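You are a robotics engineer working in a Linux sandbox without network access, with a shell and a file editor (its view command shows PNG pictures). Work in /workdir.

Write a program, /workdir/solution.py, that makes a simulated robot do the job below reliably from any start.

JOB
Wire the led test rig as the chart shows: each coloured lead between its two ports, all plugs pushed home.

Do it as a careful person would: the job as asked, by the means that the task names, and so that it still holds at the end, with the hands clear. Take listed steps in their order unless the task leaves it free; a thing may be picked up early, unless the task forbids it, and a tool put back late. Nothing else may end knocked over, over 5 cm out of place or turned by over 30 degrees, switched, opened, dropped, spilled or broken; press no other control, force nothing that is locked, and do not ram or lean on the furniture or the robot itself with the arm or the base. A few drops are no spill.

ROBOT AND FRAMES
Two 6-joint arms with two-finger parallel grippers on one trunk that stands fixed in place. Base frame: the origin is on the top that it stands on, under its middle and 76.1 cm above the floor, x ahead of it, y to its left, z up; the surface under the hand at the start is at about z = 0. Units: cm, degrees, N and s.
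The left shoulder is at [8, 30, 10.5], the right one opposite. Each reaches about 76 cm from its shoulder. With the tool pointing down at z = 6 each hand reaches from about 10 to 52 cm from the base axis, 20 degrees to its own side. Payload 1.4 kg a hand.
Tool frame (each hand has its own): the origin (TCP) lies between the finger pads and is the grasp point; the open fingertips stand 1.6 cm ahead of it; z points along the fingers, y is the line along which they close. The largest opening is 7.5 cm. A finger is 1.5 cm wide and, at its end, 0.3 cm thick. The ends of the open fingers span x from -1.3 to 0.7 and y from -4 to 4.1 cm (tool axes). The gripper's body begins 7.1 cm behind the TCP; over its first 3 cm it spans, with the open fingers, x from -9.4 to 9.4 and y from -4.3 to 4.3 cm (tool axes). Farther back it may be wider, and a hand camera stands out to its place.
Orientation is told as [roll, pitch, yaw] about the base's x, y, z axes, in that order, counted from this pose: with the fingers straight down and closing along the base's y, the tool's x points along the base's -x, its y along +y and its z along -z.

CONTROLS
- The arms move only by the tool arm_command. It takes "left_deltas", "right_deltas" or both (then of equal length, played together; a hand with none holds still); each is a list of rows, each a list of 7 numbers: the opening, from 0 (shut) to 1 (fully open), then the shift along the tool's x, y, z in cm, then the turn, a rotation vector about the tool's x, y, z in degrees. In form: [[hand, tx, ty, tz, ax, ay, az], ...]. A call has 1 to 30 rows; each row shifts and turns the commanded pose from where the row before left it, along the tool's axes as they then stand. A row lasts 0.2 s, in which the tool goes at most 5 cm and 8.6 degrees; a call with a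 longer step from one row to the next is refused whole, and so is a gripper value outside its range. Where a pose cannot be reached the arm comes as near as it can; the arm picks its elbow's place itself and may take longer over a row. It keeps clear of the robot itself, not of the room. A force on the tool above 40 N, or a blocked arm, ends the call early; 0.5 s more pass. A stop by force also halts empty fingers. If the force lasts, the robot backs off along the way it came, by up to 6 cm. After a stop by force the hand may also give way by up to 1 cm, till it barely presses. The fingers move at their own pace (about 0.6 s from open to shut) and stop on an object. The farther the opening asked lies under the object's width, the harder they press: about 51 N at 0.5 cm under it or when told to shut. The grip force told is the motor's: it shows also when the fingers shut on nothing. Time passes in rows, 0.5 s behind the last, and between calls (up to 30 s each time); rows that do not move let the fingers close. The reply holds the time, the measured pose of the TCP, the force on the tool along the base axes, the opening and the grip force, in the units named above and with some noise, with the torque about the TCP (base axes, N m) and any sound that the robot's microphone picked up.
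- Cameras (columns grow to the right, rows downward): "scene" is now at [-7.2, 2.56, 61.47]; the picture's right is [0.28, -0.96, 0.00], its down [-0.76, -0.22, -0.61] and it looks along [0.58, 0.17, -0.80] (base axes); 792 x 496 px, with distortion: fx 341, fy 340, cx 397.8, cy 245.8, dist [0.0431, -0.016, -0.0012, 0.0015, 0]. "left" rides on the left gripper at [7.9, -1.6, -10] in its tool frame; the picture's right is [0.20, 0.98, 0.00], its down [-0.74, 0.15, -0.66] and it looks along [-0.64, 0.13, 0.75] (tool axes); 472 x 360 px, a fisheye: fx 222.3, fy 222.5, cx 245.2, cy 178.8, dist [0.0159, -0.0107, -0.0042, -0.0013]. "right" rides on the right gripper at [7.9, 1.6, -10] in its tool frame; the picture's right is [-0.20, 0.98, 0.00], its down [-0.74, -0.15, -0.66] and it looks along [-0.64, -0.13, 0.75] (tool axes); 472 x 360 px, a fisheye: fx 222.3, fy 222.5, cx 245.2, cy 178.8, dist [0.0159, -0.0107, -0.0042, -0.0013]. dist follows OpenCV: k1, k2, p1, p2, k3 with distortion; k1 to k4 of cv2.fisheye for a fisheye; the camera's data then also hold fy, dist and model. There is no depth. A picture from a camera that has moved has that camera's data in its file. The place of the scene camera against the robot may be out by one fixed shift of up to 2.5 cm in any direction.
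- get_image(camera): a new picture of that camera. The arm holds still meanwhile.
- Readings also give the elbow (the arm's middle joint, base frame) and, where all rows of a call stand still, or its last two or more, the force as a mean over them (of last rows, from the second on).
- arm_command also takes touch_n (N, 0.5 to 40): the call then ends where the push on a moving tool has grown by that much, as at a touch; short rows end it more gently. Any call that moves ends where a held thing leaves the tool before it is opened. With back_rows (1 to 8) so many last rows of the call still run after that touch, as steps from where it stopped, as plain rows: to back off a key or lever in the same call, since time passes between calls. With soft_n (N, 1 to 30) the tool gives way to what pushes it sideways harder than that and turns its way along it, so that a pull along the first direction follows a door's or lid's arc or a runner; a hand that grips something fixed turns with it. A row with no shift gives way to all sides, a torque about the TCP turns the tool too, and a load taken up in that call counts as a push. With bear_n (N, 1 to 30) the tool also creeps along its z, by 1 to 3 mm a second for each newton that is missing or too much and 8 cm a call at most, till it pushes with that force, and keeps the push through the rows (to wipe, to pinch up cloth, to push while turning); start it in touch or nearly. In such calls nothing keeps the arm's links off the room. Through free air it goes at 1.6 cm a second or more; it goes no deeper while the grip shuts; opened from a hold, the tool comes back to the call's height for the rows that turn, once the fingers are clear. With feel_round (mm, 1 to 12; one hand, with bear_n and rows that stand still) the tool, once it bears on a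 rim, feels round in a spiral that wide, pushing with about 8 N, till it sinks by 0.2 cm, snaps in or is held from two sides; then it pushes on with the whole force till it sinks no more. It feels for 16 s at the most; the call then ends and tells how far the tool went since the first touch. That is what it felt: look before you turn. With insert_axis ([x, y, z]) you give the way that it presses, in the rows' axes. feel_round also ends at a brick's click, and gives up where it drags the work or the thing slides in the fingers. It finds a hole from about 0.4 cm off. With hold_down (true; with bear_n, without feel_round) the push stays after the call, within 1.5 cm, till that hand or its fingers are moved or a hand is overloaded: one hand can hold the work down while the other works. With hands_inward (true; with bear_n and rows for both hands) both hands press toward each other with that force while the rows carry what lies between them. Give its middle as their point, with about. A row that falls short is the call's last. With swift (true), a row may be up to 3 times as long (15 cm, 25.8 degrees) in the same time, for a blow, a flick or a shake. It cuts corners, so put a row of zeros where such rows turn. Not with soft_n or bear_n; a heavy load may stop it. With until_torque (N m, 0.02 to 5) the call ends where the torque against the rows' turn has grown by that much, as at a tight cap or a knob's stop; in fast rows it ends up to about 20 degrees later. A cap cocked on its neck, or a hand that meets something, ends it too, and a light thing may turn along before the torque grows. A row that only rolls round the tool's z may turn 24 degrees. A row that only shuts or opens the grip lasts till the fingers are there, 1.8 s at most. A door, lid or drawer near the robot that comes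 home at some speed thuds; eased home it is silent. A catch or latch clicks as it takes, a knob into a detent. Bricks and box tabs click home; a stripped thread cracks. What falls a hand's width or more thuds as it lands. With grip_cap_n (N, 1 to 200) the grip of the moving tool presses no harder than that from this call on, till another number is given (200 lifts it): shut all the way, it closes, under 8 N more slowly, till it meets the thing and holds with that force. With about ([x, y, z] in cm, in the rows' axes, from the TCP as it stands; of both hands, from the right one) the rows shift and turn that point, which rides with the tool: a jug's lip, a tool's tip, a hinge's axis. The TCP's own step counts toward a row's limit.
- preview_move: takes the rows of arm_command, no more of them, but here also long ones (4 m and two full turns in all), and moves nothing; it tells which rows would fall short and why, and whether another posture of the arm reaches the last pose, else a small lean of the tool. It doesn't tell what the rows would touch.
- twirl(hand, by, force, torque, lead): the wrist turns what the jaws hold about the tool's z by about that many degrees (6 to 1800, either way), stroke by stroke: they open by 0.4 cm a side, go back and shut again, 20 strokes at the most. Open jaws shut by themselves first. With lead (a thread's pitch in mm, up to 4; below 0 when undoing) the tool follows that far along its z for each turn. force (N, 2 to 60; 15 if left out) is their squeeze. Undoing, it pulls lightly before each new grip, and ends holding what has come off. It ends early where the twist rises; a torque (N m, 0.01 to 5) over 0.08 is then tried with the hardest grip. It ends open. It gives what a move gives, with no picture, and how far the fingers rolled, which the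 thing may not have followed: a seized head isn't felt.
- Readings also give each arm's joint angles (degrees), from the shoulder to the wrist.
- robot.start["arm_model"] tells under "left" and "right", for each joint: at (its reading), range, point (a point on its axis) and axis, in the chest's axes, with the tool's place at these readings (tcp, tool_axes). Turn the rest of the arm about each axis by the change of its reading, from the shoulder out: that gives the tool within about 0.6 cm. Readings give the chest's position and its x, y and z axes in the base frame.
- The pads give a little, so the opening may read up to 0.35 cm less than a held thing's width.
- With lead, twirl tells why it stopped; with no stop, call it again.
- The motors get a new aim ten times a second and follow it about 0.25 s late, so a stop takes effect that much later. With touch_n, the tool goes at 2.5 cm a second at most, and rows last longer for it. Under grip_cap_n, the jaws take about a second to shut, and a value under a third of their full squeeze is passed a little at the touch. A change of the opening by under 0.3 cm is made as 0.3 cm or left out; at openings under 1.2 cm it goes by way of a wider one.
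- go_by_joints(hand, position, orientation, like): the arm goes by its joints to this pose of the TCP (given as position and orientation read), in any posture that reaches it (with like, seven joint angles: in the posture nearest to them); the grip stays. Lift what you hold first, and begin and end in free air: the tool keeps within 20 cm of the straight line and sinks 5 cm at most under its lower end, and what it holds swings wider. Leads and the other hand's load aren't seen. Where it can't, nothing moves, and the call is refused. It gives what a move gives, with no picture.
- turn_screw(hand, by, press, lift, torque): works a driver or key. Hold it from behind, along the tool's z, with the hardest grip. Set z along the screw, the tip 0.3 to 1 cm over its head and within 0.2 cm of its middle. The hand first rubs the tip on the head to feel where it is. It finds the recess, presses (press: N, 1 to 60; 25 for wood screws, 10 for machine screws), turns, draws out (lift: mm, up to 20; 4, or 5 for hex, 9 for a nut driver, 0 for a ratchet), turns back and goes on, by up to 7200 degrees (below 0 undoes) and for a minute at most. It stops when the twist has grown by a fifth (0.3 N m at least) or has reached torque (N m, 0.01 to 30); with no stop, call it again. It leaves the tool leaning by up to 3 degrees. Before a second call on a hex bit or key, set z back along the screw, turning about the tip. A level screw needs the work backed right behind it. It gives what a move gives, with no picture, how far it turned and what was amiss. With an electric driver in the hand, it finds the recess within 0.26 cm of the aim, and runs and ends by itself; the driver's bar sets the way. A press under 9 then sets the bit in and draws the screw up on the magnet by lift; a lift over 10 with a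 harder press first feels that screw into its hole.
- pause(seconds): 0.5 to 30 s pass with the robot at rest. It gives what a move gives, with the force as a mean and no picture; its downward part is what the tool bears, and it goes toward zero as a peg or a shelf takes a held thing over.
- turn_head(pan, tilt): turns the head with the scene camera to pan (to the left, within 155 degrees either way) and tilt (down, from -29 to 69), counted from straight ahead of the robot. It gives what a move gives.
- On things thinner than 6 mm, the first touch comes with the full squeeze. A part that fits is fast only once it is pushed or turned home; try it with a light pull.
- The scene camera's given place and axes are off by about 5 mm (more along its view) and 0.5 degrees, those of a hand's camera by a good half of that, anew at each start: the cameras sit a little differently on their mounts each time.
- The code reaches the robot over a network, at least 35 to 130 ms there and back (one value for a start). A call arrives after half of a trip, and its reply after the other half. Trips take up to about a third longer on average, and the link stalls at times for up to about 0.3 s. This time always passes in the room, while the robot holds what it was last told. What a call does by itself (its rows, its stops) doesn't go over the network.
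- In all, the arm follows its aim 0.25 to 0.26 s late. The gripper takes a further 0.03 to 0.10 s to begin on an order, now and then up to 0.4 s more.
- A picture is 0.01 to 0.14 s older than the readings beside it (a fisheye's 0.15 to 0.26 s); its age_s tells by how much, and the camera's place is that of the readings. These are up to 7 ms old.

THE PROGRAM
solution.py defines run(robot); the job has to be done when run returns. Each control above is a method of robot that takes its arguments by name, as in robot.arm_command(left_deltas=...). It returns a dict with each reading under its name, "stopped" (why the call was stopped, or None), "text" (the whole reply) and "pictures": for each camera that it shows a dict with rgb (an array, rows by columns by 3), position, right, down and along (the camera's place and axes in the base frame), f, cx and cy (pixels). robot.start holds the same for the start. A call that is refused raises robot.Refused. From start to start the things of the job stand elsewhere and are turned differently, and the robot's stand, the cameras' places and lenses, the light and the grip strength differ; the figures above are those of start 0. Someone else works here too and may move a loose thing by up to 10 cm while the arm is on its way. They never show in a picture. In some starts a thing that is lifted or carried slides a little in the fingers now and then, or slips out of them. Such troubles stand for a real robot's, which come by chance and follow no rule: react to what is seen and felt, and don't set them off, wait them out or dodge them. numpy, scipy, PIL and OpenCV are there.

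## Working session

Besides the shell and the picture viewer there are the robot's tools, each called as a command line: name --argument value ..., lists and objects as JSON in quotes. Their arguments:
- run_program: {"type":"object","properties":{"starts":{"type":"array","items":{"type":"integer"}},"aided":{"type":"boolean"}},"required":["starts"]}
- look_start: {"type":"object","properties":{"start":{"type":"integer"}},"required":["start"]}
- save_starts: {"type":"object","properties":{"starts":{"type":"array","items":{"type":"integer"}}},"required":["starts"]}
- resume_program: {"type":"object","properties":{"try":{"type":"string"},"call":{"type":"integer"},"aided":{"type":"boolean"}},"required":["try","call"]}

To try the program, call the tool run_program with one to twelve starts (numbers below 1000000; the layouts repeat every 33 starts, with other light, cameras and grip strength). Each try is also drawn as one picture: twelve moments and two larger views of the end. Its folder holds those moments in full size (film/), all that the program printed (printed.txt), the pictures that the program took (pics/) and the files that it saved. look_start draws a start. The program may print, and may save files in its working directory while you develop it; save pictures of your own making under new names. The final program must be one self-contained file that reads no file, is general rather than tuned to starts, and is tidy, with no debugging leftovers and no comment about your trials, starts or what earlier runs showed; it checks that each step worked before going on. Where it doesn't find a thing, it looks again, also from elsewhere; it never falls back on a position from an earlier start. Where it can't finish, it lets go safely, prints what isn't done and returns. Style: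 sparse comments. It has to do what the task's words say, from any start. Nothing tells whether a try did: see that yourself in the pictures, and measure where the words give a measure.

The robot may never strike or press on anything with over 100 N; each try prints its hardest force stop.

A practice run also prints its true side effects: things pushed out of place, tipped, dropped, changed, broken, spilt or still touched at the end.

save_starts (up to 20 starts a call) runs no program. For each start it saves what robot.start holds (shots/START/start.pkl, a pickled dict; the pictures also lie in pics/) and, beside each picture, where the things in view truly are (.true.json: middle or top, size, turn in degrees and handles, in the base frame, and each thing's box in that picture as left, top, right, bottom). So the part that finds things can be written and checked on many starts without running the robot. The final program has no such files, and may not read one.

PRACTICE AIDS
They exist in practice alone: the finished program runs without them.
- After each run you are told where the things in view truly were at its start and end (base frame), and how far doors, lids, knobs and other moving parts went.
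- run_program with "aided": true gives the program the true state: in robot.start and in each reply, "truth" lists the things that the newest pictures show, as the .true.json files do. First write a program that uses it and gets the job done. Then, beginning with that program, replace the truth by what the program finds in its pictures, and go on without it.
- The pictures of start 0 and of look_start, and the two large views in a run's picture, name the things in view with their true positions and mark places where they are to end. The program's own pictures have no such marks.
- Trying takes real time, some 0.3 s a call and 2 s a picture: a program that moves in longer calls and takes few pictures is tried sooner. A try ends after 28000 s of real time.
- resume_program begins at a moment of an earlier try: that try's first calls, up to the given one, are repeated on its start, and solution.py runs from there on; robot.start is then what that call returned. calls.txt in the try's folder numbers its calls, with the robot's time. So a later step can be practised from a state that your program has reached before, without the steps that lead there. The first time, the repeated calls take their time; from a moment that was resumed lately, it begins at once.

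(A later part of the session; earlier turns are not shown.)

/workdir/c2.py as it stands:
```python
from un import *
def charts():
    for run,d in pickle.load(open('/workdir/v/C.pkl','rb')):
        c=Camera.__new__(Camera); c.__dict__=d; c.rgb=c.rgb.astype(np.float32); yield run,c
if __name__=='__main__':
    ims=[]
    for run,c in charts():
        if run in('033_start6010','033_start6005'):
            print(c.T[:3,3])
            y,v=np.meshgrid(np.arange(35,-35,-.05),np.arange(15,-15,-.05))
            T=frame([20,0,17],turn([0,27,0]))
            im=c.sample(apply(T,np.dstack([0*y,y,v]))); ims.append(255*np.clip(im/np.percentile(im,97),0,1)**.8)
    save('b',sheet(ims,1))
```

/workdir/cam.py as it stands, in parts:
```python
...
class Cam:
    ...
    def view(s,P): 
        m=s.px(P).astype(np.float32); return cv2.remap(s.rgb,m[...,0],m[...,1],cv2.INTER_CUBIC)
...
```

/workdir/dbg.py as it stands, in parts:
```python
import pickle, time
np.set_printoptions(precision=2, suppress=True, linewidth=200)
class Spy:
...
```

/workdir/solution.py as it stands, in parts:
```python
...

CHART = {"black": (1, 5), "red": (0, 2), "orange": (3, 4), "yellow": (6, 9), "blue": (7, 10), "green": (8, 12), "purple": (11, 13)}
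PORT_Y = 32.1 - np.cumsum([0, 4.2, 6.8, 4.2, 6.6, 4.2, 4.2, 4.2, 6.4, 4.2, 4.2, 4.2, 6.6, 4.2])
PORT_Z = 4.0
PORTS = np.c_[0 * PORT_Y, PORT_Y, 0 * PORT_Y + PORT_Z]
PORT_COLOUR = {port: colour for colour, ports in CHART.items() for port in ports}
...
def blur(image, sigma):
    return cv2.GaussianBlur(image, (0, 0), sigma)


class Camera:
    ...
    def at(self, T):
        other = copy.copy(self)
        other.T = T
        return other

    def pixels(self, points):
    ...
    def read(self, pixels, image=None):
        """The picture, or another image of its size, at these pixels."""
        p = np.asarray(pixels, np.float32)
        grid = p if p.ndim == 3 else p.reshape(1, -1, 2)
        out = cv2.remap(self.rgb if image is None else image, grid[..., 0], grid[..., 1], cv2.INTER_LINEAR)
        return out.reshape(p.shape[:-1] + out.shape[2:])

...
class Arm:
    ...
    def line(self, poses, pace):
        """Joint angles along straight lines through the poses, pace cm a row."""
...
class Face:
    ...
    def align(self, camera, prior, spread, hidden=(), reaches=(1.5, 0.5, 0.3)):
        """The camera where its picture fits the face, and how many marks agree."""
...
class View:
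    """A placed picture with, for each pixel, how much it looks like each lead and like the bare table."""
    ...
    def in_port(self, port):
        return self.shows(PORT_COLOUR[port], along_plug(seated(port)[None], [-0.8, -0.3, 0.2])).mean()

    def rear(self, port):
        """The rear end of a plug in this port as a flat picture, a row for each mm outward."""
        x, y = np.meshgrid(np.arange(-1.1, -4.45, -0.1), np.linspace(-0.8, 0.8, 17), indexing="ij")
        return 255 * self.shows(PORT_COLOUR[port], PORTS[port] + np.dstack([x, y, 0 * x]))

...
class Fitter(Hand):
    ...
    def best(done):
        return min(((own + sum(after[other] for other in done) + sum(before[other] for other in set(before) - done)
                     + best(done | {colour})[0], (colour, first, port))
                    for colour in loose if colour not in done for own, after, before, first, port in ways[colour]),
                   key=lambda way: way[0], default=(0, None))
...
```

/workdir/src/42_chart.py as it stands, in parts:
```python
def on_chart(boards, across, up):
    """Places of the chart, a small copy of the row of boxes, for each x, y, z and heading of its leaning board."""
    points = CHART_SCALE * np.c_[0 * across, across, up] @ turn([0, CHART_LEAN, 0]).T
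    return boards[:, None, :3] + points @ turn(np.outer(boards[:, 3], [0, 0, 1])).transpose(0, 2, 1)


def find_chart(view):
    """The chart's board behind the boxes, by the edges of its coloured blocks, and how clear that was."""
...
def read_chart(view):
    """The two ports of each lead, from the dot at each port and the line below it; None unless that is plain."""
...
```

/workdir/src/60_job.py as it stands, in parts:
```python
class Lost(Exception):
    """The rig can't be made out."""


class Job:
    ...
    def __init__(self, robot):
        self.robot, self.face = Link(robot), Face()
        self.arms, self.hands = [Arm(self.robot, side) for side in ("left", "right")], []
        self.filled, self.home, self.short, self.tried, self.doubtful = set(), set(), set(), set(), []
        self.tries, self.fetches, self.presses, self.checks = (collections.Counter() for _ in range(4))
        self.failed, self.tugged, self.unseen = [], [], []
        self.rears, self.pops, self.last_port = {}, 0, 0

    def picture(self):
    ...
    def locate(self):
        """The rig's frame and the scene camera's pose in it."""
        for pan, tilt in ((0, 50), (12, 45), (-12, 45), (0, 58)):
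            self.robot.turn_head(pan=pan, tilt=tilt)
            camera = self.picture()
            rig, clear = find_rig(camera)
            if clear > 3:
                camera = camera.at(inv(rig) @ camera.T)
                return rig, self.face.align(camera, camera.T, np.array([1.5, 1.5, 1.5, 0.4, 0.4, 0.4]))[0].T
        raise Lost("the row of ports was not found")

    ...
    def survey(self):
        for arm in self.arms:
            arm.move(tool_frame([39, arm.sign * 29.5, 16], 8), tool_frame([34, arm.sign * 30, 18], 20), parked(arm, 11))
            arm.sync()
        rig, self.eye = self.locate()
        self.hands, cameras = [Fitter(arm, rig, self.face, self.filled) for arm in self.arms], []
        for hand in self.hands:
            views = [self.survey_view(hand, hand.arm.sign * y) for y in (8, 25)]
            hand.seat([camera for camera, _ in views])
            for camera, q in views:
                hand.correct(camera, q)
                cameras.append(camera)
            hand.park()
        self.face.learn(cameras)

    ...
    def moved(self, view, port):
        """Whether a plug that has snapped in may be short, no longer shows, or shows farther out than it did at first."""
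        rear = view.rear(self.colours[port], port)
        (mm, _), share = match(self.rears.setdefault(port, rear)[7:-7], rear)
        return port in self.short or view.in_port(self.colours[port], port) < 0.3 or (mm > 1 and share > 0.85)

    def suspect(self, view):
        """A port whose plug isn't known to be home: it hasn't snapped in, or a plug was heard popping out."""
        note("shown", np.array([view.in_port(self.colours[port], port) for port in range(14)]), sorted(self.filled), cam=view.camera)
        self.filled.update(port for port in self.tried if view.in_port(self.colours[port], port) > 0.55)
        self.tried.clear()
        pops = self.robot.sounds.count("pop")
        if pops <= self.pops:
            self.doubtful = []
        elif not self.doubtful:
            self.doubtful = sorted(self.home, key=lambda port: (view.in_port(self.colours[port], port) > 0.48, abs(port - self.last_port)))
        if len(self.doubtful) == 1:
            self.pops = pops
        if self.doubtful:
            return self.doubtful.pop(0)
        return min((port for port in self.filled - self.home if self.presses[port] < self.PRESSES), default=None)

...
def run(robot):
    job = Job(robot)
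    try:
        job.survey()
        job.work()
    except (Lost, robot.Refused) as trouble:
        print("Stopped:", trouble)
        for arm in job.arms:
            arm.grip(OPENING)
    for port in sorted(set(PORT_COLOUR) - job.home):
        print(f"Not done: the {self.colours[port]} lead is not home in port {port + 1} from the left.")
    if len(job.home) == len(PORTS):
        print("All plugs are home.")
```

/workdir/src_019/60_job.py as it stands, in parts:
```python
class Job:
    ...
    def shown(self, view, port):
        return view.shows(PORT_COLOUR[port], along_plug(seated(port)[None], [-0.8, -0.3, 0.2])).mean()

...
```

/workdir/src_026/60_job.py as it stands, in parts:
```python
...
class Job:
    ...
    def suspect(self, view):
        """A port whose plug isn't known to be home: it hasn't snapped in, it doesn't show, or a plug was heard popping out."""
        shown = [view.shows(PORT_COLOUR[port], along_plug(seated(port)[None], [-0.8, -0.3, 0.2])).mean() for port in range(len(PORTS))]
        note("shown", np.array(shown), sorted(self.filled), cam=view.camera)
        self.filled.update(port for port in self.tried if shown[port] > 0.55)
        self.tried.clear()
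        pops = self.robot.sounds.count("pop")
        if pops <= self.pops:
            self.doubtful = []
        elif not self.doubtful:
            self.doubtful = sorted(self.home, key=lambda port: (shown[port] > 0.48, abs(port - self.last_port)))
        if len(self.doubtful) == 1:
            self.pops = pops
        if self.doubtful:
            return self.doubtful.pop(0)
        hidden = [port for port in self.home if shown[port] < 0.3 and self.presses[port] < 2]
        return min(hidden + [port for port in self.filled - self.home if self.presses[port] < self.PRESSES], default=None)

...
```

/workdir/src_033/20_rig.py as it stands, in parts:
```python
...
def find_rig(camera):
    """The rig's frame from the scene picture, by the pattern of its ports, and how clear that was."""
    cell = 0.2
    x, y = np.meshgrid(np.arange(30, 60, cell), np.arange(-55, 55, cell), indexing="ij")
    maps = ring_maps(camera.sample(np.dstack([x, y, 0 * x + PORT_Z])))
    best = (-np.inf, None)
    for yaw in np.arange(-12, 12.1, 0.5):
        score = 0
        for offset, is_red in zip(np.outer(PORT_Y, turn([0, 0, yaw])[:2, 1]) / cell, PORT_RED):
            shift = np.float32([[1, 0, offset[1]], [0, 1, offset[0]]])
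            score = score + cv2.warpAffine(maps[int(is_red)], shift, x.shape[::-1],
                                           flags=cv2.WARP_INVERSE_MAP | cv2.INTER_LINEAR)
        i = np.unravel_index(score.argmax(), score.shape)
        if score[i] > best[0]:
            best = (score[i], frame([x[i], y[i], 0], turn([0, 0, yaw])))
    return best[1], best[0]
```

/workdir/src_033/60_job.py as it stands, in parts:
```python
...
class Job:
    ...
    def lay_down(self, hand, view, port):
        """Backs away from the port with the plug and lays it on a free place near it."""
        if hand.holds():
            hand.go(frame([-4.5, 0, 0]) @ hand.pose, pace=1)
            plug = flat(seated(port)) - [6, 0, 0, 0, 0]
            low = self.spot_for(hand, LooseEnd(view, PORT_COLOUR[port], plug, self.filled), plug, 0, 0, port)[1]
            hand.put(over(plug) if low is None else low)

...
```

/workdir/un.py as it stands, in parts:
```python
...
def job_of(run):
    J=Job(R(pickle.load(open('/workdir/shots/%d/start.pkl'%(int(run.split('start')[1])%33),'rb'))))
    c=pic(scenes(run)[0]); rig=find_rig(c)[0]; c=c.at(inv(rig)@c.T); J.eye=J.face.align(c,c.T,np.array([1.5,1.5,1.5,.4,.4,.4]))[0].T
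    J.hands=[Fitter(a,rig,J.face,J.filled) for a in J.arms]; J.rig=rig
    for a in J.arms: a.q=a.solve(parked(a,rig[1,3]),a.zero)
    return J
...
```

```bash
cd /workdir && python3 - <<'E'
def sub(p,*pairs):
    p='/workdir/'+p; s=open(p).read()
    for a,b in pairs:
        assert s.count(a)==1,(p,a,s.count(a)); s=s.replace(a,b)
    open(p,'w').write(s)
sub('src/60_job.py',
 ('''"""The rig can't be made out."""''','''"""The rig or its chart can't be made out."""'''),
 ('''        self.rears, self.pops, self.last_port = {}, 0, 0
''','''        self.chart, self.colours, self.rears, self.pops, self.last_port = {}, {}, {}, 0, 0
'''),
 ('''        """The rig's frame and the scene camera's pose in it."""
        for pan, tilt in ((0, 50), (12, 45), (-12, 45), (0, 58)):''','''        """The rig's frame, the scene camera's pose in it, and the chart."""
        for pan, tilt in ((0, 50), (12, 45), (-12, 45), (0, 40), (0, 55)):'''),
 ('''                return rig, self.face.align(camera, camera.T, np.array([1.5, 1.5, 1.5, 0.4, 0.4, 0.4]))[0].T
        raise Lost("the row of ports was not found")''','''                camera = self.face.align(camera, camera.T, np.array([1.5, 1.5, 1.5, 0.4, 0.4, 0.4]))[0]
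                chart = read_chart(View(camera))
                if chart:
                    return rig, camera.T, chart
        raise Lost("the row of ports or the chart was not made out")'''),
 ('''        rig, self.eye = self.locate()
''','''        rig, self.eye, self.chart = self.locate()
        self.colours = {port: colour for colour, ports in self.chart.items() for port in ports}
'''),
 ('''        self.filled.update(port for port in self.tried if view.in_port(self.colours[port], port) > 0.55)
''','''        shown = {port: view.in_port(colour, port) for port, colour in self.colours.items()}
        self.filled.update(port for port in self.tried if shown[port] > 0.55)
'''),
 ('(view.in_port(self.colours[port], port) > 0.48,','(shown[port] > 0.48,'),
 ('''        rear = view.rear(self.colours[port], port)
''','''        rear = view.rear(self.colours[port], port)
'''),
 ('''    for port in sorted(set(PORT_COLOUR) - job.home):
        print(f"Not done: the {self.colours[port]} lead is not home in port {port + 1} from the left.")
    if len(job.home) == len(PORTS):
''','''    for port in sorted(set(job.colours) - job.home):
        print(f"Not done: the {job.colours[port]} lead is not home in port {port + 1} from the left.")
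    if not job.chart:
        print("Not done: no lead is wired.")
    if len(job.home) == len(PORTS):
'''))
sub('src/20_rig.py',('    return best[1], best[0]\n\n\n','    return best[1], best[0]\n'))
s=open('dbg.py').read().replace('PORT_COLOUR[port]','DBG_COLOUR[port]')
s='DBG_COLOUR="red black red orange orange black yellow blue green yellow blue purple green purple".split()\n'+s
open('dbg.py','w').write(s)
s=open('off.py').read()
s=s.replace("np.set_printoptions",'CHART = {"black": (1, 5), "red": (0, 2), "orange": (3, 4), "yellow": (6, 9), "blue": (7, 10), "green": (8, 12), "purple": (11, 13)}\nPORT_COLOUR = {port: colour for colour, ports in CHART.items() for port in ports}\nnp.set_printoptions',1)
open('off.py','w').write(s)
s=open('un.py').read().replace("J.rig=rig\n","J.rig=rig; J.chart,J.colours=CHART,PORT_COLOUR\n"); open('un.py','w').write(s)
E
./final.sh; cat lint.py | head -30; diff final_033.py solution.py; python3 -m pyflakes solution.py 2>&1 | head
cat > c4.py <<'E'
from c2 import *
from multiprocessing import Pool
C=list(charts())
def one(i):
    rng=np.random.default_rng(i); run,c=C[i%len(C)]; c=c.at(c.T); want=CHART; mode=i//len(C)
    if mode==1:
        im=blur(c.rgb,rng.uniform(.5,1.1))*rng.uniform(.45,1.2)*rng.uniform(.88,1.12,3); c.rgb=np.float32(np.clip(im+rng.normal(size=im.shape)*rng.uniform(0,6),0,255))
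    if mode==2:
        # repaint the dots and lines with another wiring
        b=find_chart(View(c))[0]; old=c.rgb; c.rgb=old.copy(); perm=rng.permutation(14)
        for p,q in enumerate(perm):
            col=c.read(c.pixels(on_chart(b[None],PORT_Y[[q]],np.zeros(1)))[0],old)[0].tolist()
            u=np.int32(c.pixels(on_chart(b[None],PORT_Y[[p,p]],np.array([0,-4.5])))[0]*8)
            cv2.circle(c.rgb,tuple(u[0].tolist()),20,col,-1,shift=3); cv2.line(c.rgb,tuple(u[0].tolist()),tuple(u[1].tolist()),col,2,shift=3)
        c.rgb=blur(c.rgb,.6)
        want={k:tuple(p for p,q in enumerate(perm) if q in v) for k,v in CHART.items()}
    got=read_chart(View(c)); return mode,'none' if got is None else got==want
with Pool(4) as p: print(sorted(collections.Counter(map(str,p.map(one,range(3*len(C))))).items()))
E
python3 c4.py
```

```text
unused: ['run']
import ast,builtins,symtable,re
src=open('/workdir/solution.py').read(); top=symtable.symtable(src,'s','exec')
known={s.get_name() for s in top.get_symbols() if s.is_assigned() or s.is_imported() or s.is_namespace()}|set(dir(builtins))
def walk(t):
    for s in t.get_symbols():
        if s.is_global() and s.is_referenced() and s.get_name() not in known: print('undefined',s.get_name(),'in',t.get_name())
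    for c in t.get_children(): walk(c)
walk(top)
tree=ast.parse(src); have={n.name for n in ast.walk(tree) if isinstance(n,ast.FunctionDef)}|{n.attr for n in ast.walk(tree) if isinstance(n,ast.Attribute) and isinstance(n.ctx,ast.Store)}|{n.id for n in ast.walk(tree) if isinstance(n,ast.Name) and isinstance(n.ctx,ast.Store)}
for n in ast.walk(tree):
    if isinstance(n,ast.Attribute) and isinstance(n.value,ast.Name) and n.value.id in('self','hand','arm','job','camera') and n.attr not in have: print('no attr',n.attr,n.lineno)
used={n.id for n in ast.walk(tree) if isinstance(n,ast.Name) and isinstance(n.ctx,ast.Load)}|{n.attr for n in ast.walk(tree) if isinstance(n,ast.Attribute) and isinstance(n.ctx,ast.Load)}
print('unused:',sorted(k for k in (known-set(dir(builtins)))|{n.name for n in ast.walk(tree) if isinstance(n,ast.FunctionDef)} if k not in used and not k.startswith('__')))
16d15
< CHART = {"black": (1, 5), "red": (0, 2), "orange": (3, 4), "yellow": (6, 9), "blue": (7, 10), "green": (8, 12), "purple": (11, 13)}
20d18
< PORT_COLOUR = {port: colour for colour, ports in CHART.items() for port in ports}
25a24
> CHART_SCALE, CHART_LEAN = 0.64, 27
363,364d361
< 
< 
535,536c532,533
<     def in_port(self, port):
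<         return self.shows(PORT_COLOUR[port], along_plug(seated(port)[None], [-0.8, -0.3, 0.2])).mean()
---
>     def in_port(self, colour, port):
>         return self.shows(colour, along_plug(seated(port)[None], [-0.8, -0.3, 0.2])).mean()
538c535
<     def rear(self, port):
---
>     def rear(self, colour, port):
541c538
<         return 255 * self.shows(PORT_COLOUR[port], PORTS[port] + np.dstack([x, y, 0 * x]))
---
>         return 255 * self.shows(colour, PORTS[port] + np.dstack([x, y, 0 * x]))
645a643,673
> def on_chart(boards, across, up):
>     """Places of the chart, a small copy of the row of boxes, for each x, y, z and heading of its leaning board."""
>     points = CHART_SCALE * np.c_[0 * across, across, up] @ turn([0, CHART_LEAN, 0]).T
>     return boards[:, None, :3] + points @ turn(np.outer(boards[:, 3], [0, 0, 1])).transpose(0, 2, 1)
> 
> 
> def find_chart(view):
>     """The chart's board behind the boxes, by the edges of its coloured blocks, and how clear that was."""
>     rim = np.array([(a, b) for a in (-1, -0.5, 0, 0.5, 1) for b in (-1, -0.5, 0, 0.5, 1) if 1 in (abs(a), abs(b))])
> 
>     def score(boards, n):
>         reach, edges = max(2.5 * 0.75 ** n, 0.5), []
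>         for box, colour in ((0, "blue"), (1, "yellow"), (4, "orange")):
>             inner, outer = (view.shows(colour, on_chart(boards, *([BOX_SIDES[box].mean(), 4.6] + rim * ([4.7, 6.3] + grown)).T))
>                             for grown in np.array([-reach, reach]))
>             edges.append((inner - outer).mean(1))
>         return np.mean(edges, 0) + np.min(edges, 0)
>     starts = np.array(list(itertools.product(np.arange(10, 36, 1.5), np.arange(-24, 25, 1.5), [19.5], (-8, 0, 8))))
>     return climb(score, starts, np.array([1.5, 1.5, 1.5, 5]), 10)
> 
> 
> def read_chart(view):
>     """The two ports of each lead, from the dot at each port and the line below it; None unless that is plain."""
>     board, clear = find_chart(view)
>     points = on_chart(board[None], np.repeat(PORT_Y, 4), np.tile([0, 0, -2.7, -3.7], len(PORT_Y)))
>     shown = np.array([view.shows(colour, points).reshape(-1, 4).mean(1) for colour in view.like])
>     chart = {colour: tuple(np.flatnonzero(shown.argmax(0) == i).tolist()) for i, colour in enumerate(view.like)}
>     plain = clear > 0.6 and shown.max(0).min() > 0.2 and all(len(ports) == 2 for ports in chart.values())
>     return chart if plain else None
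> 
> 
1034c1062
< def plan(loose, wired, reachable):
---
> def plan(chart, loose, wired, reachable):
1036c1064
<     hanging = {colour: course(*map(seated, ports)) for colour, ports in CHART.items()}
---
>     hanging = {colour: course(*map(seated, ports)) for colour, ports in chart.items()}
1040c1068
<         for (first, second), (port, last) in itertools.product(itertools.permutations(ends), itertools.permutations(CHART[colour])):
---
>         for (first, second), (port, last) in itertools.product(itertools.permutations(ends), itertools.permutations(chart[colour])):
1067c1095
<     def __init__(self, view, colour, plug, filled):
---
>     def __init__(self, view, colour, plug, chart, filled):
1071,1072c1099,1100
<         self.anchors = [along_plug(seated(port)[None], [BACK])[0, 0] for port in CHART[colour] if port in filled]
<         loose = {PORT_COLOUR[port] for port in PORT_COLOUR if port not in filled} - {colour if self.anchors else None}
---
>         self.anchors = [along_plug(seated(port)[None], [BACK])[0, 0] for port in chart[colour] if port in filled]
>         loose = {other for other, ports in chart.items() if not filled.issuperset(ports)} - {colour if self.anchors else None}
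1074c1102
<         self.hanging = view.things({PORT_COLOUR[port] for port in filled}, (colour, self.path))
---
>         self.hanging = view.things({other for other, ports in chart.items() if filled.intersection(ports)}, (colour, self.path))
1140c1168
<     """The rig can't be made out."""
---
>     """The rig or its chart can't be made out."""
1153c1181
<         self.rears, self.pops, self.last_port = {}, 0, 0
---
>         self.chart, self.colours, self.rears, self.pops, self.last_port = {}, {}, {}, 0, 0
1159,1160c1187,1188
<         """The rig's frame and the scene camera's pose in it."""
<         for pan, tilt in ((0, 50), (12, 45), (-12, 45), (0, 58)):
---
>         """The rig's frame, the scene camera's pose in it, and the chart."""
>         for pan, tilt in ((0, 50), (12, 45), (-12, 45), (0, 40), (0, 55)):
1166,1167c1194,1198
<                 return rig, self.face.align(camera, camera.T, np.array([1.5, 1.5, 1.5, 0.4, 0.4, 0.4]))[0].T
<         raise Lost("the row of ports was not found")
---
>                 camera = self.face.align(camera, camera.T, np.array([1.5, 1.5, 1.5, 0.4, 0.4, 0.4]))[0]
>                 chart = read_chart(View(camera))
>                 if chart:
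>                     return rig, camera.T, chart
>         raise Lost("the row of ports or the chart was not made out")
1186c1217,1218
<         rig, self.eye = self.locate()
---
>         rig, self.eye, self.chart = self.locate()
>         self.colours = {port: colour for colour, ports in self.chart.items() for port in ports}
1202c1234
<         return sorted(set(CHART[colour]) - self.filled)
---
>         return sorted(set(self.chart[colour]) - self.filled)
1206c1238
<         anchors = PORTS[[port for port in CHART[colour] if port in self.filled]]
---
>         anchors = PORTS[[port for port in self.chart[colour] if port in self.filled]]
1215c1247
<         likely = found[0][1][1] if found and found[0][0] > self.FAINT else PORT_Y[list(CHART[colour])].mean()
---
>         likely = found[0][1][1] if found and found[0][0] > self.FAINT else PORT_Y[list(self.chart[colour])].mean()
1230c1262
<         left = [colour for colour in CHART if self.free(colour) and self.tries[colour] < self.TRIES]
---
>         left = [colour for colour in self.chart if self.free(colour) and self.tries[colour] < self.TRIES]
1239c1271
<             return plan(whole, [colour for colour in CHART if not self.free(colour)], self.reachable)
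---
>             return plan(self.chart, whole, [colour for colour in self.chart if not self.free(colour)], self.reachable)
1323c1355
<             low = self.spot_for(hand, LooseEnd(view, PORT_COLOUR[port], plug, self.filled), plug, 0, 0, port)[1]
---
>             low = self.spot_for(hand, LooseEnd(view, self.colours[port], plug, self.chart, self.filled), plug, 0, 0, port)[1]
1333c1365
<                 places[:] = [place for place in places if place[0] != PORT_COLOUR[port]]
---
>                 places[:] = [place for place in places if place[0] != self.colours[port]]
1351c1383
<         rear = view.rear(port)
---
>         rear = view.rear(self.colours[port], port)
1353c1385
<         return port in self.short or view.in_port(port) < 0.3 or (mm > 1 and share > 0.85)
---
>         return port in self.short or view.in_port(self.colours[port], port) < 0.3 or (mm > 1 and share > 0.85)
1357c1389,1390
<         self.filled.update(port for port in self.tried if view.in_port(port) > 0.55)
---
>         shown = {port: view.in_port(colour, port) for port, colour in self.colours.items()}
>         self.filled.update(port for port in self.tried if shown[port] > 0.55)
1363c1396
<             self.doubtful = sorted(self.home, key=lambda port: (view.in_port(port) > 0.48, abs(port - self.last_port)))
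---
>             self.doubtful = sorted(self.home, key=lambda port: (shown[port] > 0.48, abs(port - self.last_port)))
1374c1407
<             plug = view.far_end(colour, *self.filled.intersection(CHART[colour]))
---
>             plug = view.far_end(colour, *self.filled.intersection(self.chart[colour]))
1377c1410
<             end, self.last_port = LooseEnd(view, colour, plug, self.filled), port
---
>             end, self.last_port = LooseEnd(view, colour, plug, self.chart, self.filled), port
1426,1427c1459,1462
<     for port in sorted(set(PORT_COLOUR) - job.home):
<         print(f"Not done: the {PORT_COLOUR[port]} lead is not home in port {port + 1} from the left.")
---
>     for port in sorted(set(job.colours) - job.home):
>         print(f"Not done: the {job.colours[port]} lead is not home in port {port + 1} from the left.")
>     if not job.chart:
>         print("Not done: no lead is wired.")
python3.13: No module named pyflakes
[('(0, True)', 142), ("(1, 'none')", 2), ('(1, True)', 140), ('(2, True)', 142)]
```

```bash
cd /workdir && cp solution.py final_034.py
```

```text
(no output)
```

run_program --starts '[6012,6013,6014,6015,6016,6017,6018,6019,6020,6021,6022,6023]'

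```text
start 6012: the program ran to its end; ended at 861 s after 591 calls; force stops 0; side effects: none; picture: runs/034_start6012/film.png
truly, at the start (base frame, cm): black test lead middle [30.1, 47.2, 0.3]; black test plug middle [40.6, 46.2, 0.6], turned -108.0 degrees; black test plug middle [39.2, 41.8, 0.6], turned -108.0 degrees; red test lead middle [22.5, 27.8, 0.3]; red test plug middle [31.5, 33.3, 0.6], turned -71.0 degrees; red test plug middle [33.0, 29.0, 0.6], turned -71.0 degrees; orange test lead middle [25.1, 19.6, 0.3]; orange test plug middle [35.7, 19.5, 0.6], turned -103.0 degrees; orange test plug middle [34.7, 15.0, 0.6], turned -103.0 degrees; blue test lead middle [25.6, 7.2, 0.3]; blue test plug middle [35.4, 11.1, 0.6], turned -81.0 degrees; blue test plug middle [36.2, 6.6, 0.6], turned -81.0 degrees; yellow test lead middle [28.3, -5.6, 0.3]; yellow test plug middle [37.1, 0.3, 0.6], turned -68.0 degrees; yellow test plug middle [38.8, -4.0, 0.6], turned -68.0 degrees; green test lead middle [25.8, -13.0, 0.3]
truly, at the end (base frame, cm): black test lead middle [34.9, 25.4, 2.8]; black test plug middle [43.4, 36.4, 4.0], turned -90.0 degrees; black test plug middle [43.4, 14.6, 4.0], turned -90.0 degrees; red test lead middle [33.6, 34.7, 1.9]; red test plug middle [43.4, 40.6, 4.0], turned -90.0 degrees; red test plug middle [43.4, 29.6, 4.0], turned -90.0 degrees; orange test lead middle [33.3, 22.2, 2.1]; orange test plug middle [43.4, 25.4, 4.0], turned -90.0 degrees; orange test plug middle [43.4, 18.8, 4.0], turned -90.0 degrees; blue test lead middle [35.2, -1.3, 2.4]; blue test plug middle [43.4, -8.6, 4.0], turned -90.0 degrees; blue test plug middle [43.4, 6.2, 4.0], turned -90.0 degrees; yellow test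 lead middle [33.9, 3.0, 2.0]; yellow test plug middle [43.4, 10.4, 4.0], turned -90.0 degrees; yellow test plug middle [43.4, -4.4, 4.0], turned -90.0 degrees; green test lead middle [34.5, -9.8, 2.1]
All plugs are home.

start 6013: the program ran to its end; ended at 956 s after 694 calls; force stops 0; side effects: none; picture: runs/034_start6013/film.png
truly, at the start (base frame, cm): black test lead middle [29.6, 23.1, 0.3]; black test plug middle [39.9, 25.8, 0.6], turned -87.0 degrees; black test plug middle [40.1, 21.2, 0.6], turned -87.0 degrees; red test lead middle [24.4, 6.8, 0.3]; red test plug middle [31.2, 14.7, 0.6], turned -59.0 degrees; red test plug middle [34.1, 11.1, 0.6], turned -54.0 degrees; orange test lead middle [22.5, 3.1, 0.4]; orange test plug middle [32.8, 5.2, 0.7], turned -90.0 degrees; orange test plug middle [33.0, 0.5, 0.6], turned -93.0 degrees; blue test lead middle [27.8, -7.1, 0.3]; blue test plug middle [38.0, -5.7, 0.6], turned -87.0 degrees; blue test plug middle [38.3, -10.3, 0.6], turned -87.0 degrees; yellow test lead middle [16.5, -10.2, 0.3]; yellow test plug middle [26.4, -6.5, 0.7], turned -83.0 degrees; yellow test plug middle [27.0, -11.1, 0.6], turned -83.0 degrees; green test lead middle [19.2, -22.9, 0.3]
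truly, at the end (base frame, cm): black test lead middle [34.9, 10.5, 2.8]; black test plug middle [43.4, 21.4, 4.0], turned -90.0 degrees; black test plug middle [43.4, -0.4, 4.0], turned -90.0 degrees; red test lead middle [33.5, 20.0, 2.1]; red test plug middle [43.4, 25.6, 4.0], turned -90.0 degrees; red test plug middle [43.4, 14.6, 4.0], turned -90.0 degrees; orange test lead middle [33.3, 7.1, 2.1]; orange test plug middle [43.4, 10.4, 4.0], turned -90.0 degrees; orange test plug middle [43.4, 3.8, 4.0], turned -90.0 degrees; blue test lead middle [37.6, -11.9, 3.2]; blue test plug middle [43.4, -8.8, 4.0], turned -90.0 degrees; blue test plug middle [43.3, -23.6, 4.0], turned -91.0 degrees; yellow test lead middle [33.9, -12.0, 2.2]; yellow test plug middle [43.4, -4.6, 4.0], turned -89.0 degrees; yellow test plug middle [43.4, -19.4, 4.0], turned -90.0 degrees; green test lead middle [34.5, -24.9, 2.1]
All plugs are home.

start 6014: the program ran to its end; ended at 803 s after 551 calls; force stops 0; side effects: none; picture: runs/034_start6014/film.png
truly, at the start (base frame, cm): black test lead middle [24.2, 39.9, 0.3]; black test plug middle [34.8, 40.8, 0.6], turned -97.0 degrees; black test plug middle [34.2, 36.3, 0.6], turned -97.0 degrees; red test lead middle [22.8, 28.2, 0.3]; red test plug middle [33.2, 26.2, 0.6], turned -114.0 degrees; red test plug middle [31.3, 22.0, 0.6], turned -114.0 degrees; orange test lead middle [26.6, 15.7, 0.3]; orange test plug middle [37.0, 17.6, 0.6], turned -92.0 degrees; orange test plug middle [36.8, 13.0, 0.6], turned -92.0 degrees; blue test lead middle [21.9, 1.0, 0.3]; blue test plug middle [30.3, 7.5, 0.6], turned -65.0 degrees; blue test plug middle [32.3, 3.3, 0.6], turned -65.0 degrees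; yellow test lead middle [21.4, -8.0, 0.4]; yellow test plug middle [30.2, -2.2, 0.6], turned -67.0 degrees; yellow test plug middle [31.9, -6.2, 0.6], turned -71.0 degrees; green test lead middle [21.0, -13.3, 0.3]
truly, at the end (base frame, cm): black test lead middle [35.6, 20.4, 3.3]; black test plug middle [43.4, 9.6, 4.0], turned -91.0 degrees; black test plug middle [43.4, 31.4, 4.0], turned -90.0 degrees; red test lead middle [33.5, 30.1, 2.1]; red test plug middle [43.4, 35.6, 4.0], turned -90.0 degrees; red test plug middle [43.4, 24.6, 4.0], turned -90.0 degrees; orange test lead middle [33.3, 16.8, 2.1]; orange test plug middle [43.4, 20.4, 4.0], turned -90.0 degrees; orange test plug middle [43.4, 13.8, 4.0], turned -90.0 degrees; blue test lead middle [35.2, -6.3, 3.0]; blue test plug middle [43.4, -13.6, 4.0], turned -90.0 degrees; blue test plug middle [43.4, 1.2, 4.0], turned -90.0 degrees; yellow test lead middle [33.9, -2.0, 2.0]; yellow test plug middle [43.4, 5.4, 4.0], turned -90.0 degrees; yellow test plug middle [43.4, -9.4, 4.0], turned -90.0 degrees; green test lead middle [34.5, -15.0, 2.2]
All plugs are home.

start 6015: the program ran to its end; ended at 792 s after 543 calls; force stops 0; side effects: none; picture: runs/034_start6015/film.png
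truly, at the start (base frame, cm): black test lead middle [21.7, 34.7, 0.3]; black test plug middle [32.0, 37.1, 0.6], turned -89.0 degrees; black test plug middle [32.1, 32.5, 0.6], turned -89.0 degrees; red test lead middle [20.5, 27.1, 0.3]; red test plug middle [31.0, 25.5, 0.6], turned -111.0 degrees; red test plug middle [29.4, 21.2, 0.6], turned -111.0 degrees; orange test lead middle [21.7, 14.1, 0.3]; orange test plug middle [32.1, 15.9, 0.6], turned -93.0 degrees; orange test plug middle [31.9, 11.3, 0.6], turned -93.0 degrees; blue test lead middle [25.7, 6.4, 0.3]; blue test plug middle [36.3, 6.5, 0.6], turned -102.0 degrees; blue test plug middle [35.4, 2.0, 0.6], turned -102.0 degrees; yellow test lead middle [26.8, -8.3, 0.3]; yellow test plug middle [37.0, -5.3, 0.6], turned -87.0 degrees; yellow test plug middle [37.2, -10.0, 0.6], turned -87.0 degrees; green test lead middle [19.8, -10.7, 0.4]
truly, at the end (base frame, cm): black test lead middle [36.6, 20.5, 2.8]; black test plug middle [43.4, 9.6, 4.0], turned -91.0 degrees; black test plug middle [43.4, 31.4, 4.0], turned -90.0 degrees; red test lead middle [33.5, 30.1, 2.1]; red test plug middle [43.4, 35.6, 4.0], turned -90.0 degrees; red test plug middle [43.4, 24.6, 4.0], turned -90.0 degrees; orange test lead middle [33.3, 16.7, 2.2]; orange test plug middle [43.4, 20.4, 4.0], turned -90.0 degrees; orange test plug middle [43.4, 13.8, 4.0], turned -90.0 degrees; blue test lead middle [34.0, -5.1, 2.2]; blue test plug middle [43.4, 1.2, 4.0], turned -90.0 degrees; blue test plug middle [43.4, -13.6, 4.0], turned -90.0 degrees; yellow test lead middle [34.0, -3.0, 2.2]; yellow test plug middle [43.4, 5.4, 4.0], turned -89.0 degrees; yellow test plug middle [43.4, -9.4, 4.0], turned -90.0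 degrees; green test lead middle [34.4, -14.9, 2.5]
All plugs are home.

start 6016: the program ran to its end; ended at 1653 s after 1189 calls; force stops 0; side effects: none; picture: runs/034_start6016/film.png
truly, at the start (base frame, cm): black test lead middle [27.3, 29.8, 0.3]; black test plug middle [36.4, 35.3, 0.6], turned -71.0 degrees; black test plug middle [37.9, 31.0, 0.6], turned -71.0 degrees; red test lead middle [23.4, 22.7, 0.3]; red test plug middle [34.0, 23.3, 0.6], turned -100.0 degrees; red test plug middle [33.3, 18.8, 0.6], turned -100.0 degrees; orange test lead middle [24.2, 9.4, 0.3]; orange test plug middle [34.7, 10.1, 0.6], turned -99.0 degrees; orange test plug middle [34.0, 5.5, 0.6], turned -99.0 degrees; blue test lead middle [26.4, -3.8, 0.3]; blue test plug middle [36.5, -0.4, 0.6], turned -84.0 degrees; blue test plug middle [37.0, -5.0, 0.6], turned -84.0 degrees; yellow test lead middle [19.8, -12.5, 0.3]; yellow test plug middle [29.9, -9.6, 0.6], turned -80.0 degrees; yellow test plug middle [29.9, -11.0, 0.6], turned -73.0 degrees; green test lead middle [26.6, -20.3, 0.3]
truly, at the end (base frame, cm): black test lead middle [40.5, 12.1, 4.1]; black test plug middle [43.3, 26.4, 4.0], turned -89.0 degrees; black test plug middle [43.4, 4.6, 4.0], turned -73.0 degrees; red test lead middle [38.2, 19.4, 3.6]; red test plug middle [43.4, 30.6, 4.0], turned -90.0 degrees; red test plug middle [43.4, 19.6, 4.0], turned -90.0 degrees; orange test lead middle [33.4, 11.9, 1.8]; orange test plug middle [43.4, 15.4, 4.0], turned -90.0 degrees; orange test plug middle [43.4, 8.8, 4.0], turned -90.0 degrees; blue test lead middle [33.9, -11.2, 2.1]; blue test plug middle [43.4, -3.8, 4.0], turned -90.0 degrees; blue test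 plug middle [43.4, -18.6, 4.0], turned -90.0 degrees; yellow test lead middle [34.0, -7.1, 1.9]; yellow test plug middle [43.4, 0.4, 4.0], turned -90.0 degrees; yellow test plug middle [43.4, -14.4, 4.0], turned -90.0 degrees; green test lead middle [34.5, -19.9, 2.1]
All plugs are home.

start 6017: the program ran to its end; ended at 904 s after 612 calls; force stops 0; side effects: none; picture: runs/034_start6017/film.png
truly, at the start (base frame, cm): black test lead middle [20.7, 30.1, 0.3]; black test plug middle [31.3, 30.7, 0.6], turned -99.0 degrees; black test plug middle [30.6, 26.1, 0.6], turned -99.0 degrees; red test lead middle [21.7, 17.6, 0.3]; red test plug middle [31.8, 21.0, 0.6], turned -84.0 degrees; red test plug middle [32.2, 16.4, 0.6], turned -84.0 degrees; orange test lead middle [24.7, 8.1, 0.4]; orange test plug middle [34.5, 11.7, 0.6], turned -85.0 degrees; orange test plug middle [35.5, 6.9, 0.7], turned -83.0 degrees; blue test lead middle [26.8, 5.1, 0.3]; blue test plug middle [37.0, 1.8, 0.6], turned -122.0 degrees; blue test plug middle [34.5, -2.2, 0.6], turned -117.0 degrees; yellow test lead middle [21.3, -11.6, 0.3]; yellow test plug middle [31.4, -8.5, 0.6], turned -86.0 degrees; yellow test plug middle [31.8, -13.1, 0.6], turned -86.0 degrees; green test lead middle [20.7, -24.3, 0.3]
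truly, at the end (base frame, cm): black test lead middle [36.2, 15.5, 2.8]; black test plug middle [43.4, 4.6, 4.0], turned -91.0 degrees; black test plug middle [43.4, 26.4, 4.0], turned -90.0 degrees; red test lead middle [33.5, 25.0, 2.1]; red test plug middle [43.4, 30.6, 4.0], turned -90.0 degrees; red test plug middle [43.4, 19.6, 4.0], turned -90.0 degrees; orange test lead middle [33.3, 11.8, 2.0]; orange test plug middle [43.4, 15.4, 4.0], turned -90.0 degrees; orange test plug middle [43.4, 8.8, 4.0], turned -90.0 degrees; blue test lead middle [33.9, -10.1, 2.2]; blue test plug middle [43.4, -3.8, 4.0], turned -90.0 degrees; blue test plug middle [43.4, -18.6, 4.0], turned -91.0 degrees; yellow test lead middle [34.0, -8.0, 2.2]; yellow test plug middle [43.4, 0.4, 4.0], turned -89.0 degrees; yellow test plug middle [43.4, -14.4, 4.0], turned -90.0 degrees; green test lead middle [34.4, -19.8, 2.6]
All plugs are home.

start 6018: the program ran to its end; ended at 831 s after 590 calls; force stops 0; side effects: none; picture: runs/034_start6018/film.png
truly, at the start (base frame, cm): black test lead middle [30.0, 39.3, 0.3]; black test plug middle [40.4, 41.1, 0.6], turned -93.0 degrees; black test plug middle [40.2, 36.5, 0.6], turned -93.0 degrees; red test lead middle [24.6, 29.6, 0.3]; red test plug middle [35.2, 29.5, 0.6], turned -103.0 degrees; red test plug middle [34.1, 25.0, 0.6], turned -103.0 degrees; orange test lead middle [29.4, 16.9, 0.3]; orange test plug middle [40.0, 17.3, 0.6], turned -101.0 degrees; orange test plug middle [39.2, 12.8, 0.6], turned -101.0 degrees; blue test lead middle [23.8, 4.3, 0.3]; blue test plug middle [33.7, 8.2, 0.6], turned -81.0 degrees; blue test plug middle [34.4, 3.6, 0.6], turned -81.0 degrees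; yellow test lead middle [24.9, -11.2, 0.3]; yellow test plug middle [33.4, -4.7, 0.6], turned -65.0 degrees; yellow test plug middle [35.2, -9.0, 0.7], turned -65.0 degrees; green test lead middle [26.3, -13.7, 0.4]
truly, at the end (base frame, cm): black test lead middle [34.9, 20.4, 2.9]; black test plug middle [43.4, 31.4, 4.0], turned -90.0 degrees; black test plug middle [43.4, 9.6, 4.0], turned -90.0 degrees; red test lead middle [33.5, 29.5, 2.0]; red test plug middle [43.3, 35.6, 4.0], turned -90.0 degrees; red test plug middle [43.4, 24.6, 4.0], turned -90.0 degrees; orange test lead middle [33.3, 17.1, 2.1]; orange test plug middle [43.4, 20.4, 4.0], turned -90.0 degrees; orange test plug middle [43.4, 13.8, 4.0], turned -90.0 degrees; blue test lead middle [35.2, -6.2, 2.8]; blue test plug middle [43.4, -13.6, 4.0], turned -90.0 degrees; blue test plug middle [43.4, 1.2, 4.0], turned -90.0 degrees; yellow test lead middle [33.9, -1.9, 2.1]; yellow test plug middle [43.4, 5.4, 4.0], turned -90.0 degrees; yellow test plug middle [43.4, -9.4, 4.0], turned -90.0 degrees; green test lead middle [34.5, -14.9, 2.2]
All plugs are home.

start 6019: the program ran to its end; ended at 1277 s after 886 calls; force stops 3, the hardest at 40 N; side effects: rg blue lead is still touched; picture: runs/034_start6019/film.png
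truly, at the start (base frame, cm): black test lead middle [26.4, 34.1, 0.3]; black test plug middle [37.0, 34.2, 0.6], turned -102.0 degrees; black test plug middle [36.1, 29.7, 0.6], turned -102.0 degrees; red test lead middle [23.4, 21.5, 0.3]; red test plug middle [33.7, 24.1, 0.6], turned -88.0 degrees; red test plug middle [33.8, 19.5, 0.6], turned -88.0 degrees; orange test lead middle [21.9, 15.0, 0.3]; orange test plug middle [32.5, 14.7, 0.6], turned -104.0 degrees; orange test plug middle [31.4, 10.3, 0.6], turned -104.0 degrees; blue test lead middle [25.4, 2.7, 0.3]; blue test plug middle [35.9, 4.4, 0.6], turned -93.0 degrees; blue test plug middle [35.6, -0.2, 0.6], turned -93.0 degrees; yellow test lead middle [19.9, -8.0, 0.3]; yellow test plug middle [30.4, -4.6, 0.6], turned -79.0 degrees; yellow test plug middle [29.8, -9.1, 0.6], turned -82.0 degrees; green test lead middle [22.4, -15.9, 0.3]
truly, at the end (base frame, cm): black test lead middle [34.9, 20.5, 2.8]; black test plug middle [43.4, 31.4, 4.0], turned -90.0 degrees; black test plug middle [43.4, 9.6, 4.0], turned -90.0 degrees; red test lead middle [33.5, 29.9, 2.1]; red test plug middle [43.4, 35.6, 4.0], turned -90.0 degrees; red test plug middle [43.4, 24.6, 4.0], turned -90.0 degrees; orange test lead middle [33.3, 17.1, 2.1]; orange test plug middle [43.4, 20.4, 4.0], turned -90.0 degrees; orange test plug middle [43.4, 13.8, 4.0], turned -90.0 degrees; blue test lead middle [24.0, -31.5, 8.4]; blue test plug middle [26.2, -33.5, 14.3], turned 104.0 degrees; blue test plug middle [28.2, -20.4, 0.8], turned -67.0 degrees; yellow test lead middle [34.0, -1.6, 1.7]; yellow test plug middle [43.4, 5.4, 4.0], turned -90.0 degrees; yellow test plug middle [43.4, -9.4, 4.0], turned -91.0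 degrees; green test lead middle [34.6, -14.4, 1.9]
Not done: the blue lead is not home in port 8 from the left.
Not done: the blue lead is not home in port 11 from the left.

start 6020: the program ran to its end; ended at 1142 s after 786 calls; force stops 0; side effects: none; picture: runs/034_start6020/film.png
truly, at the start (base frame, cm): black test lead middle [19.0, 22.9, 0.4]; black test plug middle [28.5, 27.4, 0.6], turned -75.0 degrees; black test plug middle [29.7, 23.3, 0.6], turned -78.0 degrees; red test lead middle [20.5, 17.1, 0.3]; red test plug middle [31.2, 17.1, 0.6], turned -99.0 degrees; red test plug middle [30.1, 12.6, 0.6], turned -103.0 degrees; orange test lead middle [23.3, 6.2, 0.3]; orange test plug middle [34.8, 6.3, 0.6], turned -97.0 degrees; orange test plug middle [31.4, -0.3, 0.6], turned -113.0 degrees; blue test lead middle [24.4, -2.7, 0.3]; blue test plug middle [34.4, -2.9, 0.6], turned -108.0 degrees; blue test plug middle [34.2, -7.9, 0.6], turned -107.0 degrees; yellow test lead middle [25.4, -21.1, 0.3]; yellow test plug middle [31.7, -13.4, 0.6], turned -61.0 degrees; yellow test plug middle [36.6, -18.1, 0.6], turned -64.0 degrees; green test lead middle [26.5, -24.0, 0.5]
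truly, at the end (base frame, cm): black test lead middle [34.9, 10.3, 3.0]; black test plug middle [43.4, 21.4, 4.0], turned -89.0 degrees; black test plug middle [43.4, -0.4, 4.0], turned -91.0 degrees; red test lead middle [33.8, 19.9, 2.3]; red test plug middle [43.4, 25.6, 4.0], turned -90.0 degrees; red test plug middle [43.4, 14.6, 4.0], turned -90.0 degrees; orange test lead middle [33.3, 7.0, 2.2]; orange test plug middle [43.4, 10.4, 4.0], turned -90.0 degrees; orange test plug middle [43.4, 3.8, 4.0], turned -90.0 degrees; blue test lead middle [33.8, -16.3, 2.2]; blue test plug middle [43.4, -8.8, 4.0], turned -90.0 degrees; blue test plug middle [43.4, -23.6, 4.0], turned -90.0 degrees; yellow test lead middle [33.9, -12.1, 2.1]; yellow test plug middle [43.4, -4.6, 4.0], turned -90.0 degrees; yellow test plug middle [43.4, -19.4, 4.0], turned -90.0 degrees; green test lead middle [34.5, -25.4, 2.0]
All plugs are home.

start 6021: the program ran to its end; ended at 739 s after 525 calls; force stops 0; side effects: none; picture: runs/034_start6021/film.png
truly, at the start (base frame, cm): black test lead middle [28.2, 38.6, 0.3]; black test plug middle [38.7, 40.0, 0.6], turned -95.0 degrees; black test plug middle [38.3, 35.4, 0.6], turned -95.0 degrees; red test lead middle [24.5, 28.9, 0.3]; red test plug middle [34.7, 26.0, 0.6], turned -119.0 degrees; red test plug middle [32.4, 21.9, 0.6], turned -119.0 degrees; orange test lead middle [29.4, 14.8, 0.3]; orange test plug middle [39.9, 16.6, 0.6], turned -93.0 degrees; orange test plug middle [39.6, 12.0, 0.6], turned -93.0 degrees; blue test lead middle [28.5, 1.8, 0.3]; blue test plug middle [38.8, 4.6, 0.6], turned -87.0 degrees; blue test plug middle [39.0, 0.0, 0.6], turned -88.0 degrees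; yellow test lead middle [21.4, -7.3, 0.4]; yellow test plug middle [30.0, -1.5, 0.6], turned -72.0 degrees; yellow test plug middle [31.9, -5.3, 0.6], turned -69.0 degrees; green test lead middle [25.5, -9.4, 0.3]
truly, at the end (base frame, cm): black test lead middle [36.1, 20.5, 3.4]; black test plug middle [43.4, 9.6, 4.0], turned -91.0 degrees; black test plug middle [43.4, 31.4, 4.0], turned -90.0 degrees; red test lead middle [33.7, 29.4, 1.8]; red test plug middle [43.4, 35.6, 4.0], turned -90.0 degrees; red test plug middle [43.4, 24.6, 4.0], turned -90.0 degrees; orange test lead middle [33.3, 17.0, 2.1]; orange test plug middle [43.4, 20.4, 4.0], turned -90.0 degrees; orange test plug middle [43.4, 13.8, 4.0], turned -90.0 degrees; blue test lead middle [33.8, -6.2, 2.3]; blue test plug middle [43.4, 1.2, 4.0], turned -90.0 degrees; blue test plug middle [43.4, -13.6, 4.0], turned -90.0 degrees; yellow test lead middle [33.8, -1.8, 2.1]; yellow test plug middle [43.4, 5.4, 4.0], turned -90.0 degrees; yellow test plug middle [43.4, -9.4, 4.0], turned -91.0 degrees; green test lead middle [34.5, -14.9, 2.3]
All plugs are home.

start 6022: the program ran to its end; ended at 788 s after 533 calls; force stops 0; side effects: none; picture: runs/034_start6022/film.png
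truly, at the start (base frame, cm): black test lead middle [20.1, 17.9, 0.3]; black test plug middle [27.1, 25.9, 0.6], turned -54.0 degrees; black test plug middle [29.8, 22.2, 0.6], turned -54.0 degrees; red test lead middle [28.6, 21.1, 0.4]; red test plug middle [39.0, 23.0, 0.6], turned -97.0 degrees; red test plug middle [38.5, 18.4, 0.6], turned -97.0 degrees; orange test lead middle [27.3, 10.3, 0.3]; orange test plug middle [37.4, 13.6, 0.6], turned -84.0 degrees; orange test plug middle [37.8, 9.0, 0.6], turned -84.0 degrees; blue test lead middle [29.1, -9.4, 0.6]; blue test plug middle [36.8, -2.6, 0.6], turned -57.0 degrees; blue test plug middle [39.4, -6.4, 0.6], turned -57.0 degrees; yellow test lead middle [23.5, -10.8, 0.3]; yellow test plug middle [34.1, -11.7, 0.6], turned -108.0 degrees; yellow test plug middle [32.7, -16.1, 0.6], turned -108.0 degrees; green test lead middle [26.1, -20.5, 0.3]
truly, at the end (base frame, cm): black test lead middle [35.0, 11.2, 2.8]; black test plug middle [43.4, 21.4, 4.0], turned -90.0 degrees; black test plug middle [43.4, -0.4, 4.0], turned -91.0 degrees; red test lead middle [35.1, 16.4, 2.6]; red test plug middle [43.4, 25.6, 4.0], turned -90.0 degrees; red test plug middle [43.4, 14.6, 4.0], turned -90.0 degrees; orange test lead middle [33.3, 6.7, 2.0]; orange test plug middle [43.4, 10.4, 4.0], turned -90.0 degrees; orange test plug middle [43.4, 3.8, 4.0], turned -90.0 degrees; blue test lead middle [35.2, -16.3, 2.6]; blue test plug middle [43.4, -23.6, 4.0], turned -90.0 degrees; blue test plug middle [43.4, -8.8, 4.0], turned -89.0 degrees; yellow test lead middle [33.9, -12.0, 1.9]; yellow test plug middle [43.4, -4.6, 4.0], turned -90.0 degrees; yellow test plug middle [43.4, -19.4, 4.0], turned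 -90.0 degrees; green test lead middle [34.5, -24.8, 2.2]
All plugs are home.

start 6023: the program ran to its end; ended at 754 s after 516 calls; force stops 0; side effects: none; picture: runs/034_start6023/film.png
truly, at the start (base frame, cm): black test lead middle [24.3, 36.7, 0.3]; black test plug middle [34.9, 35.5, 0.6], turned -109.0 degrees; black test plug middle [33.4, 31.2, 0.6], turned -109.0 degrees; red test lead middle [25.7, 25.3, 0.3]; red test plug middle [36.0, 27.6, 0.6], turned -90.0 degrees; red test plug middle [36.0, 23.0, 0.6], turned -90.0 degrees; orange test lead middle [29.0, 13.2, 0.3]; orange test plug middle [39.3, 15.6, 0.6], turned -90.0 degrees; orange test plug middle [39.3, 11.0, 0.6], turned -90.0 degrees; blue test lead middle [24.4, 3.1, 0.3]; blue test plug middle [34.4, 6.7, 0.6], turned -83.0 degrees; blue test plug middle [35.0, 2.1, 0.6], turned -83.0 degrees; yellow test lead middle [23.4, -11.0, 0.3]; yellow test plug middle [32.2, -5.0, 0.6], turned -68.0 degrees; yellow test plug middle [33.9, -9.3, 0.6], turned -68.0 degrees; green test lead middle [28.0, -17.2, 0.3]
truly, at the end (base frame, cm): black test lead middle [35.1, 21.2, 2.8]; black test plug middle [43.4, 31.4, 4.0], turned -90.0 degrees; black test plug middle [43.4, 9.6, 4.0], turned -90.0 degrees; red test lead middle [36.1, 25.2, 3.2]; red test plug middle [43.4, 35.5, 4.0], turned -88.0 degrees; red test plug middle [43.4, 24.6, 4.0], turned -90.0 degrees; orange test lead middle [33.4, 17.1, 1.9]; orange test plug middle [43.4, 20.4, 4.0], turned -90.0 degrees; orange test plug middle [43.4, 13.8, 4.0], turned -90.0 degrees; blue test lead middle [35.2, -6.2, 2.4]; blue test plug middle [43.4, -13.6, 4.0], turned -90.0 degrees; blue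 test plug middle [43.4, 1.2, 4.0], turned -90.0 degrees; yellow test lead middle [33.9, -1.9, 2.0]; yellow test plug middle [43.4, 5.4, 4.0], turned -90.0 degrees; yellow test plug middle [43.4, -9.4, 4.0], turned -90.0 degrees; green test lead middle [34.5, -14.8, 2.2]
All plugs are home.
```

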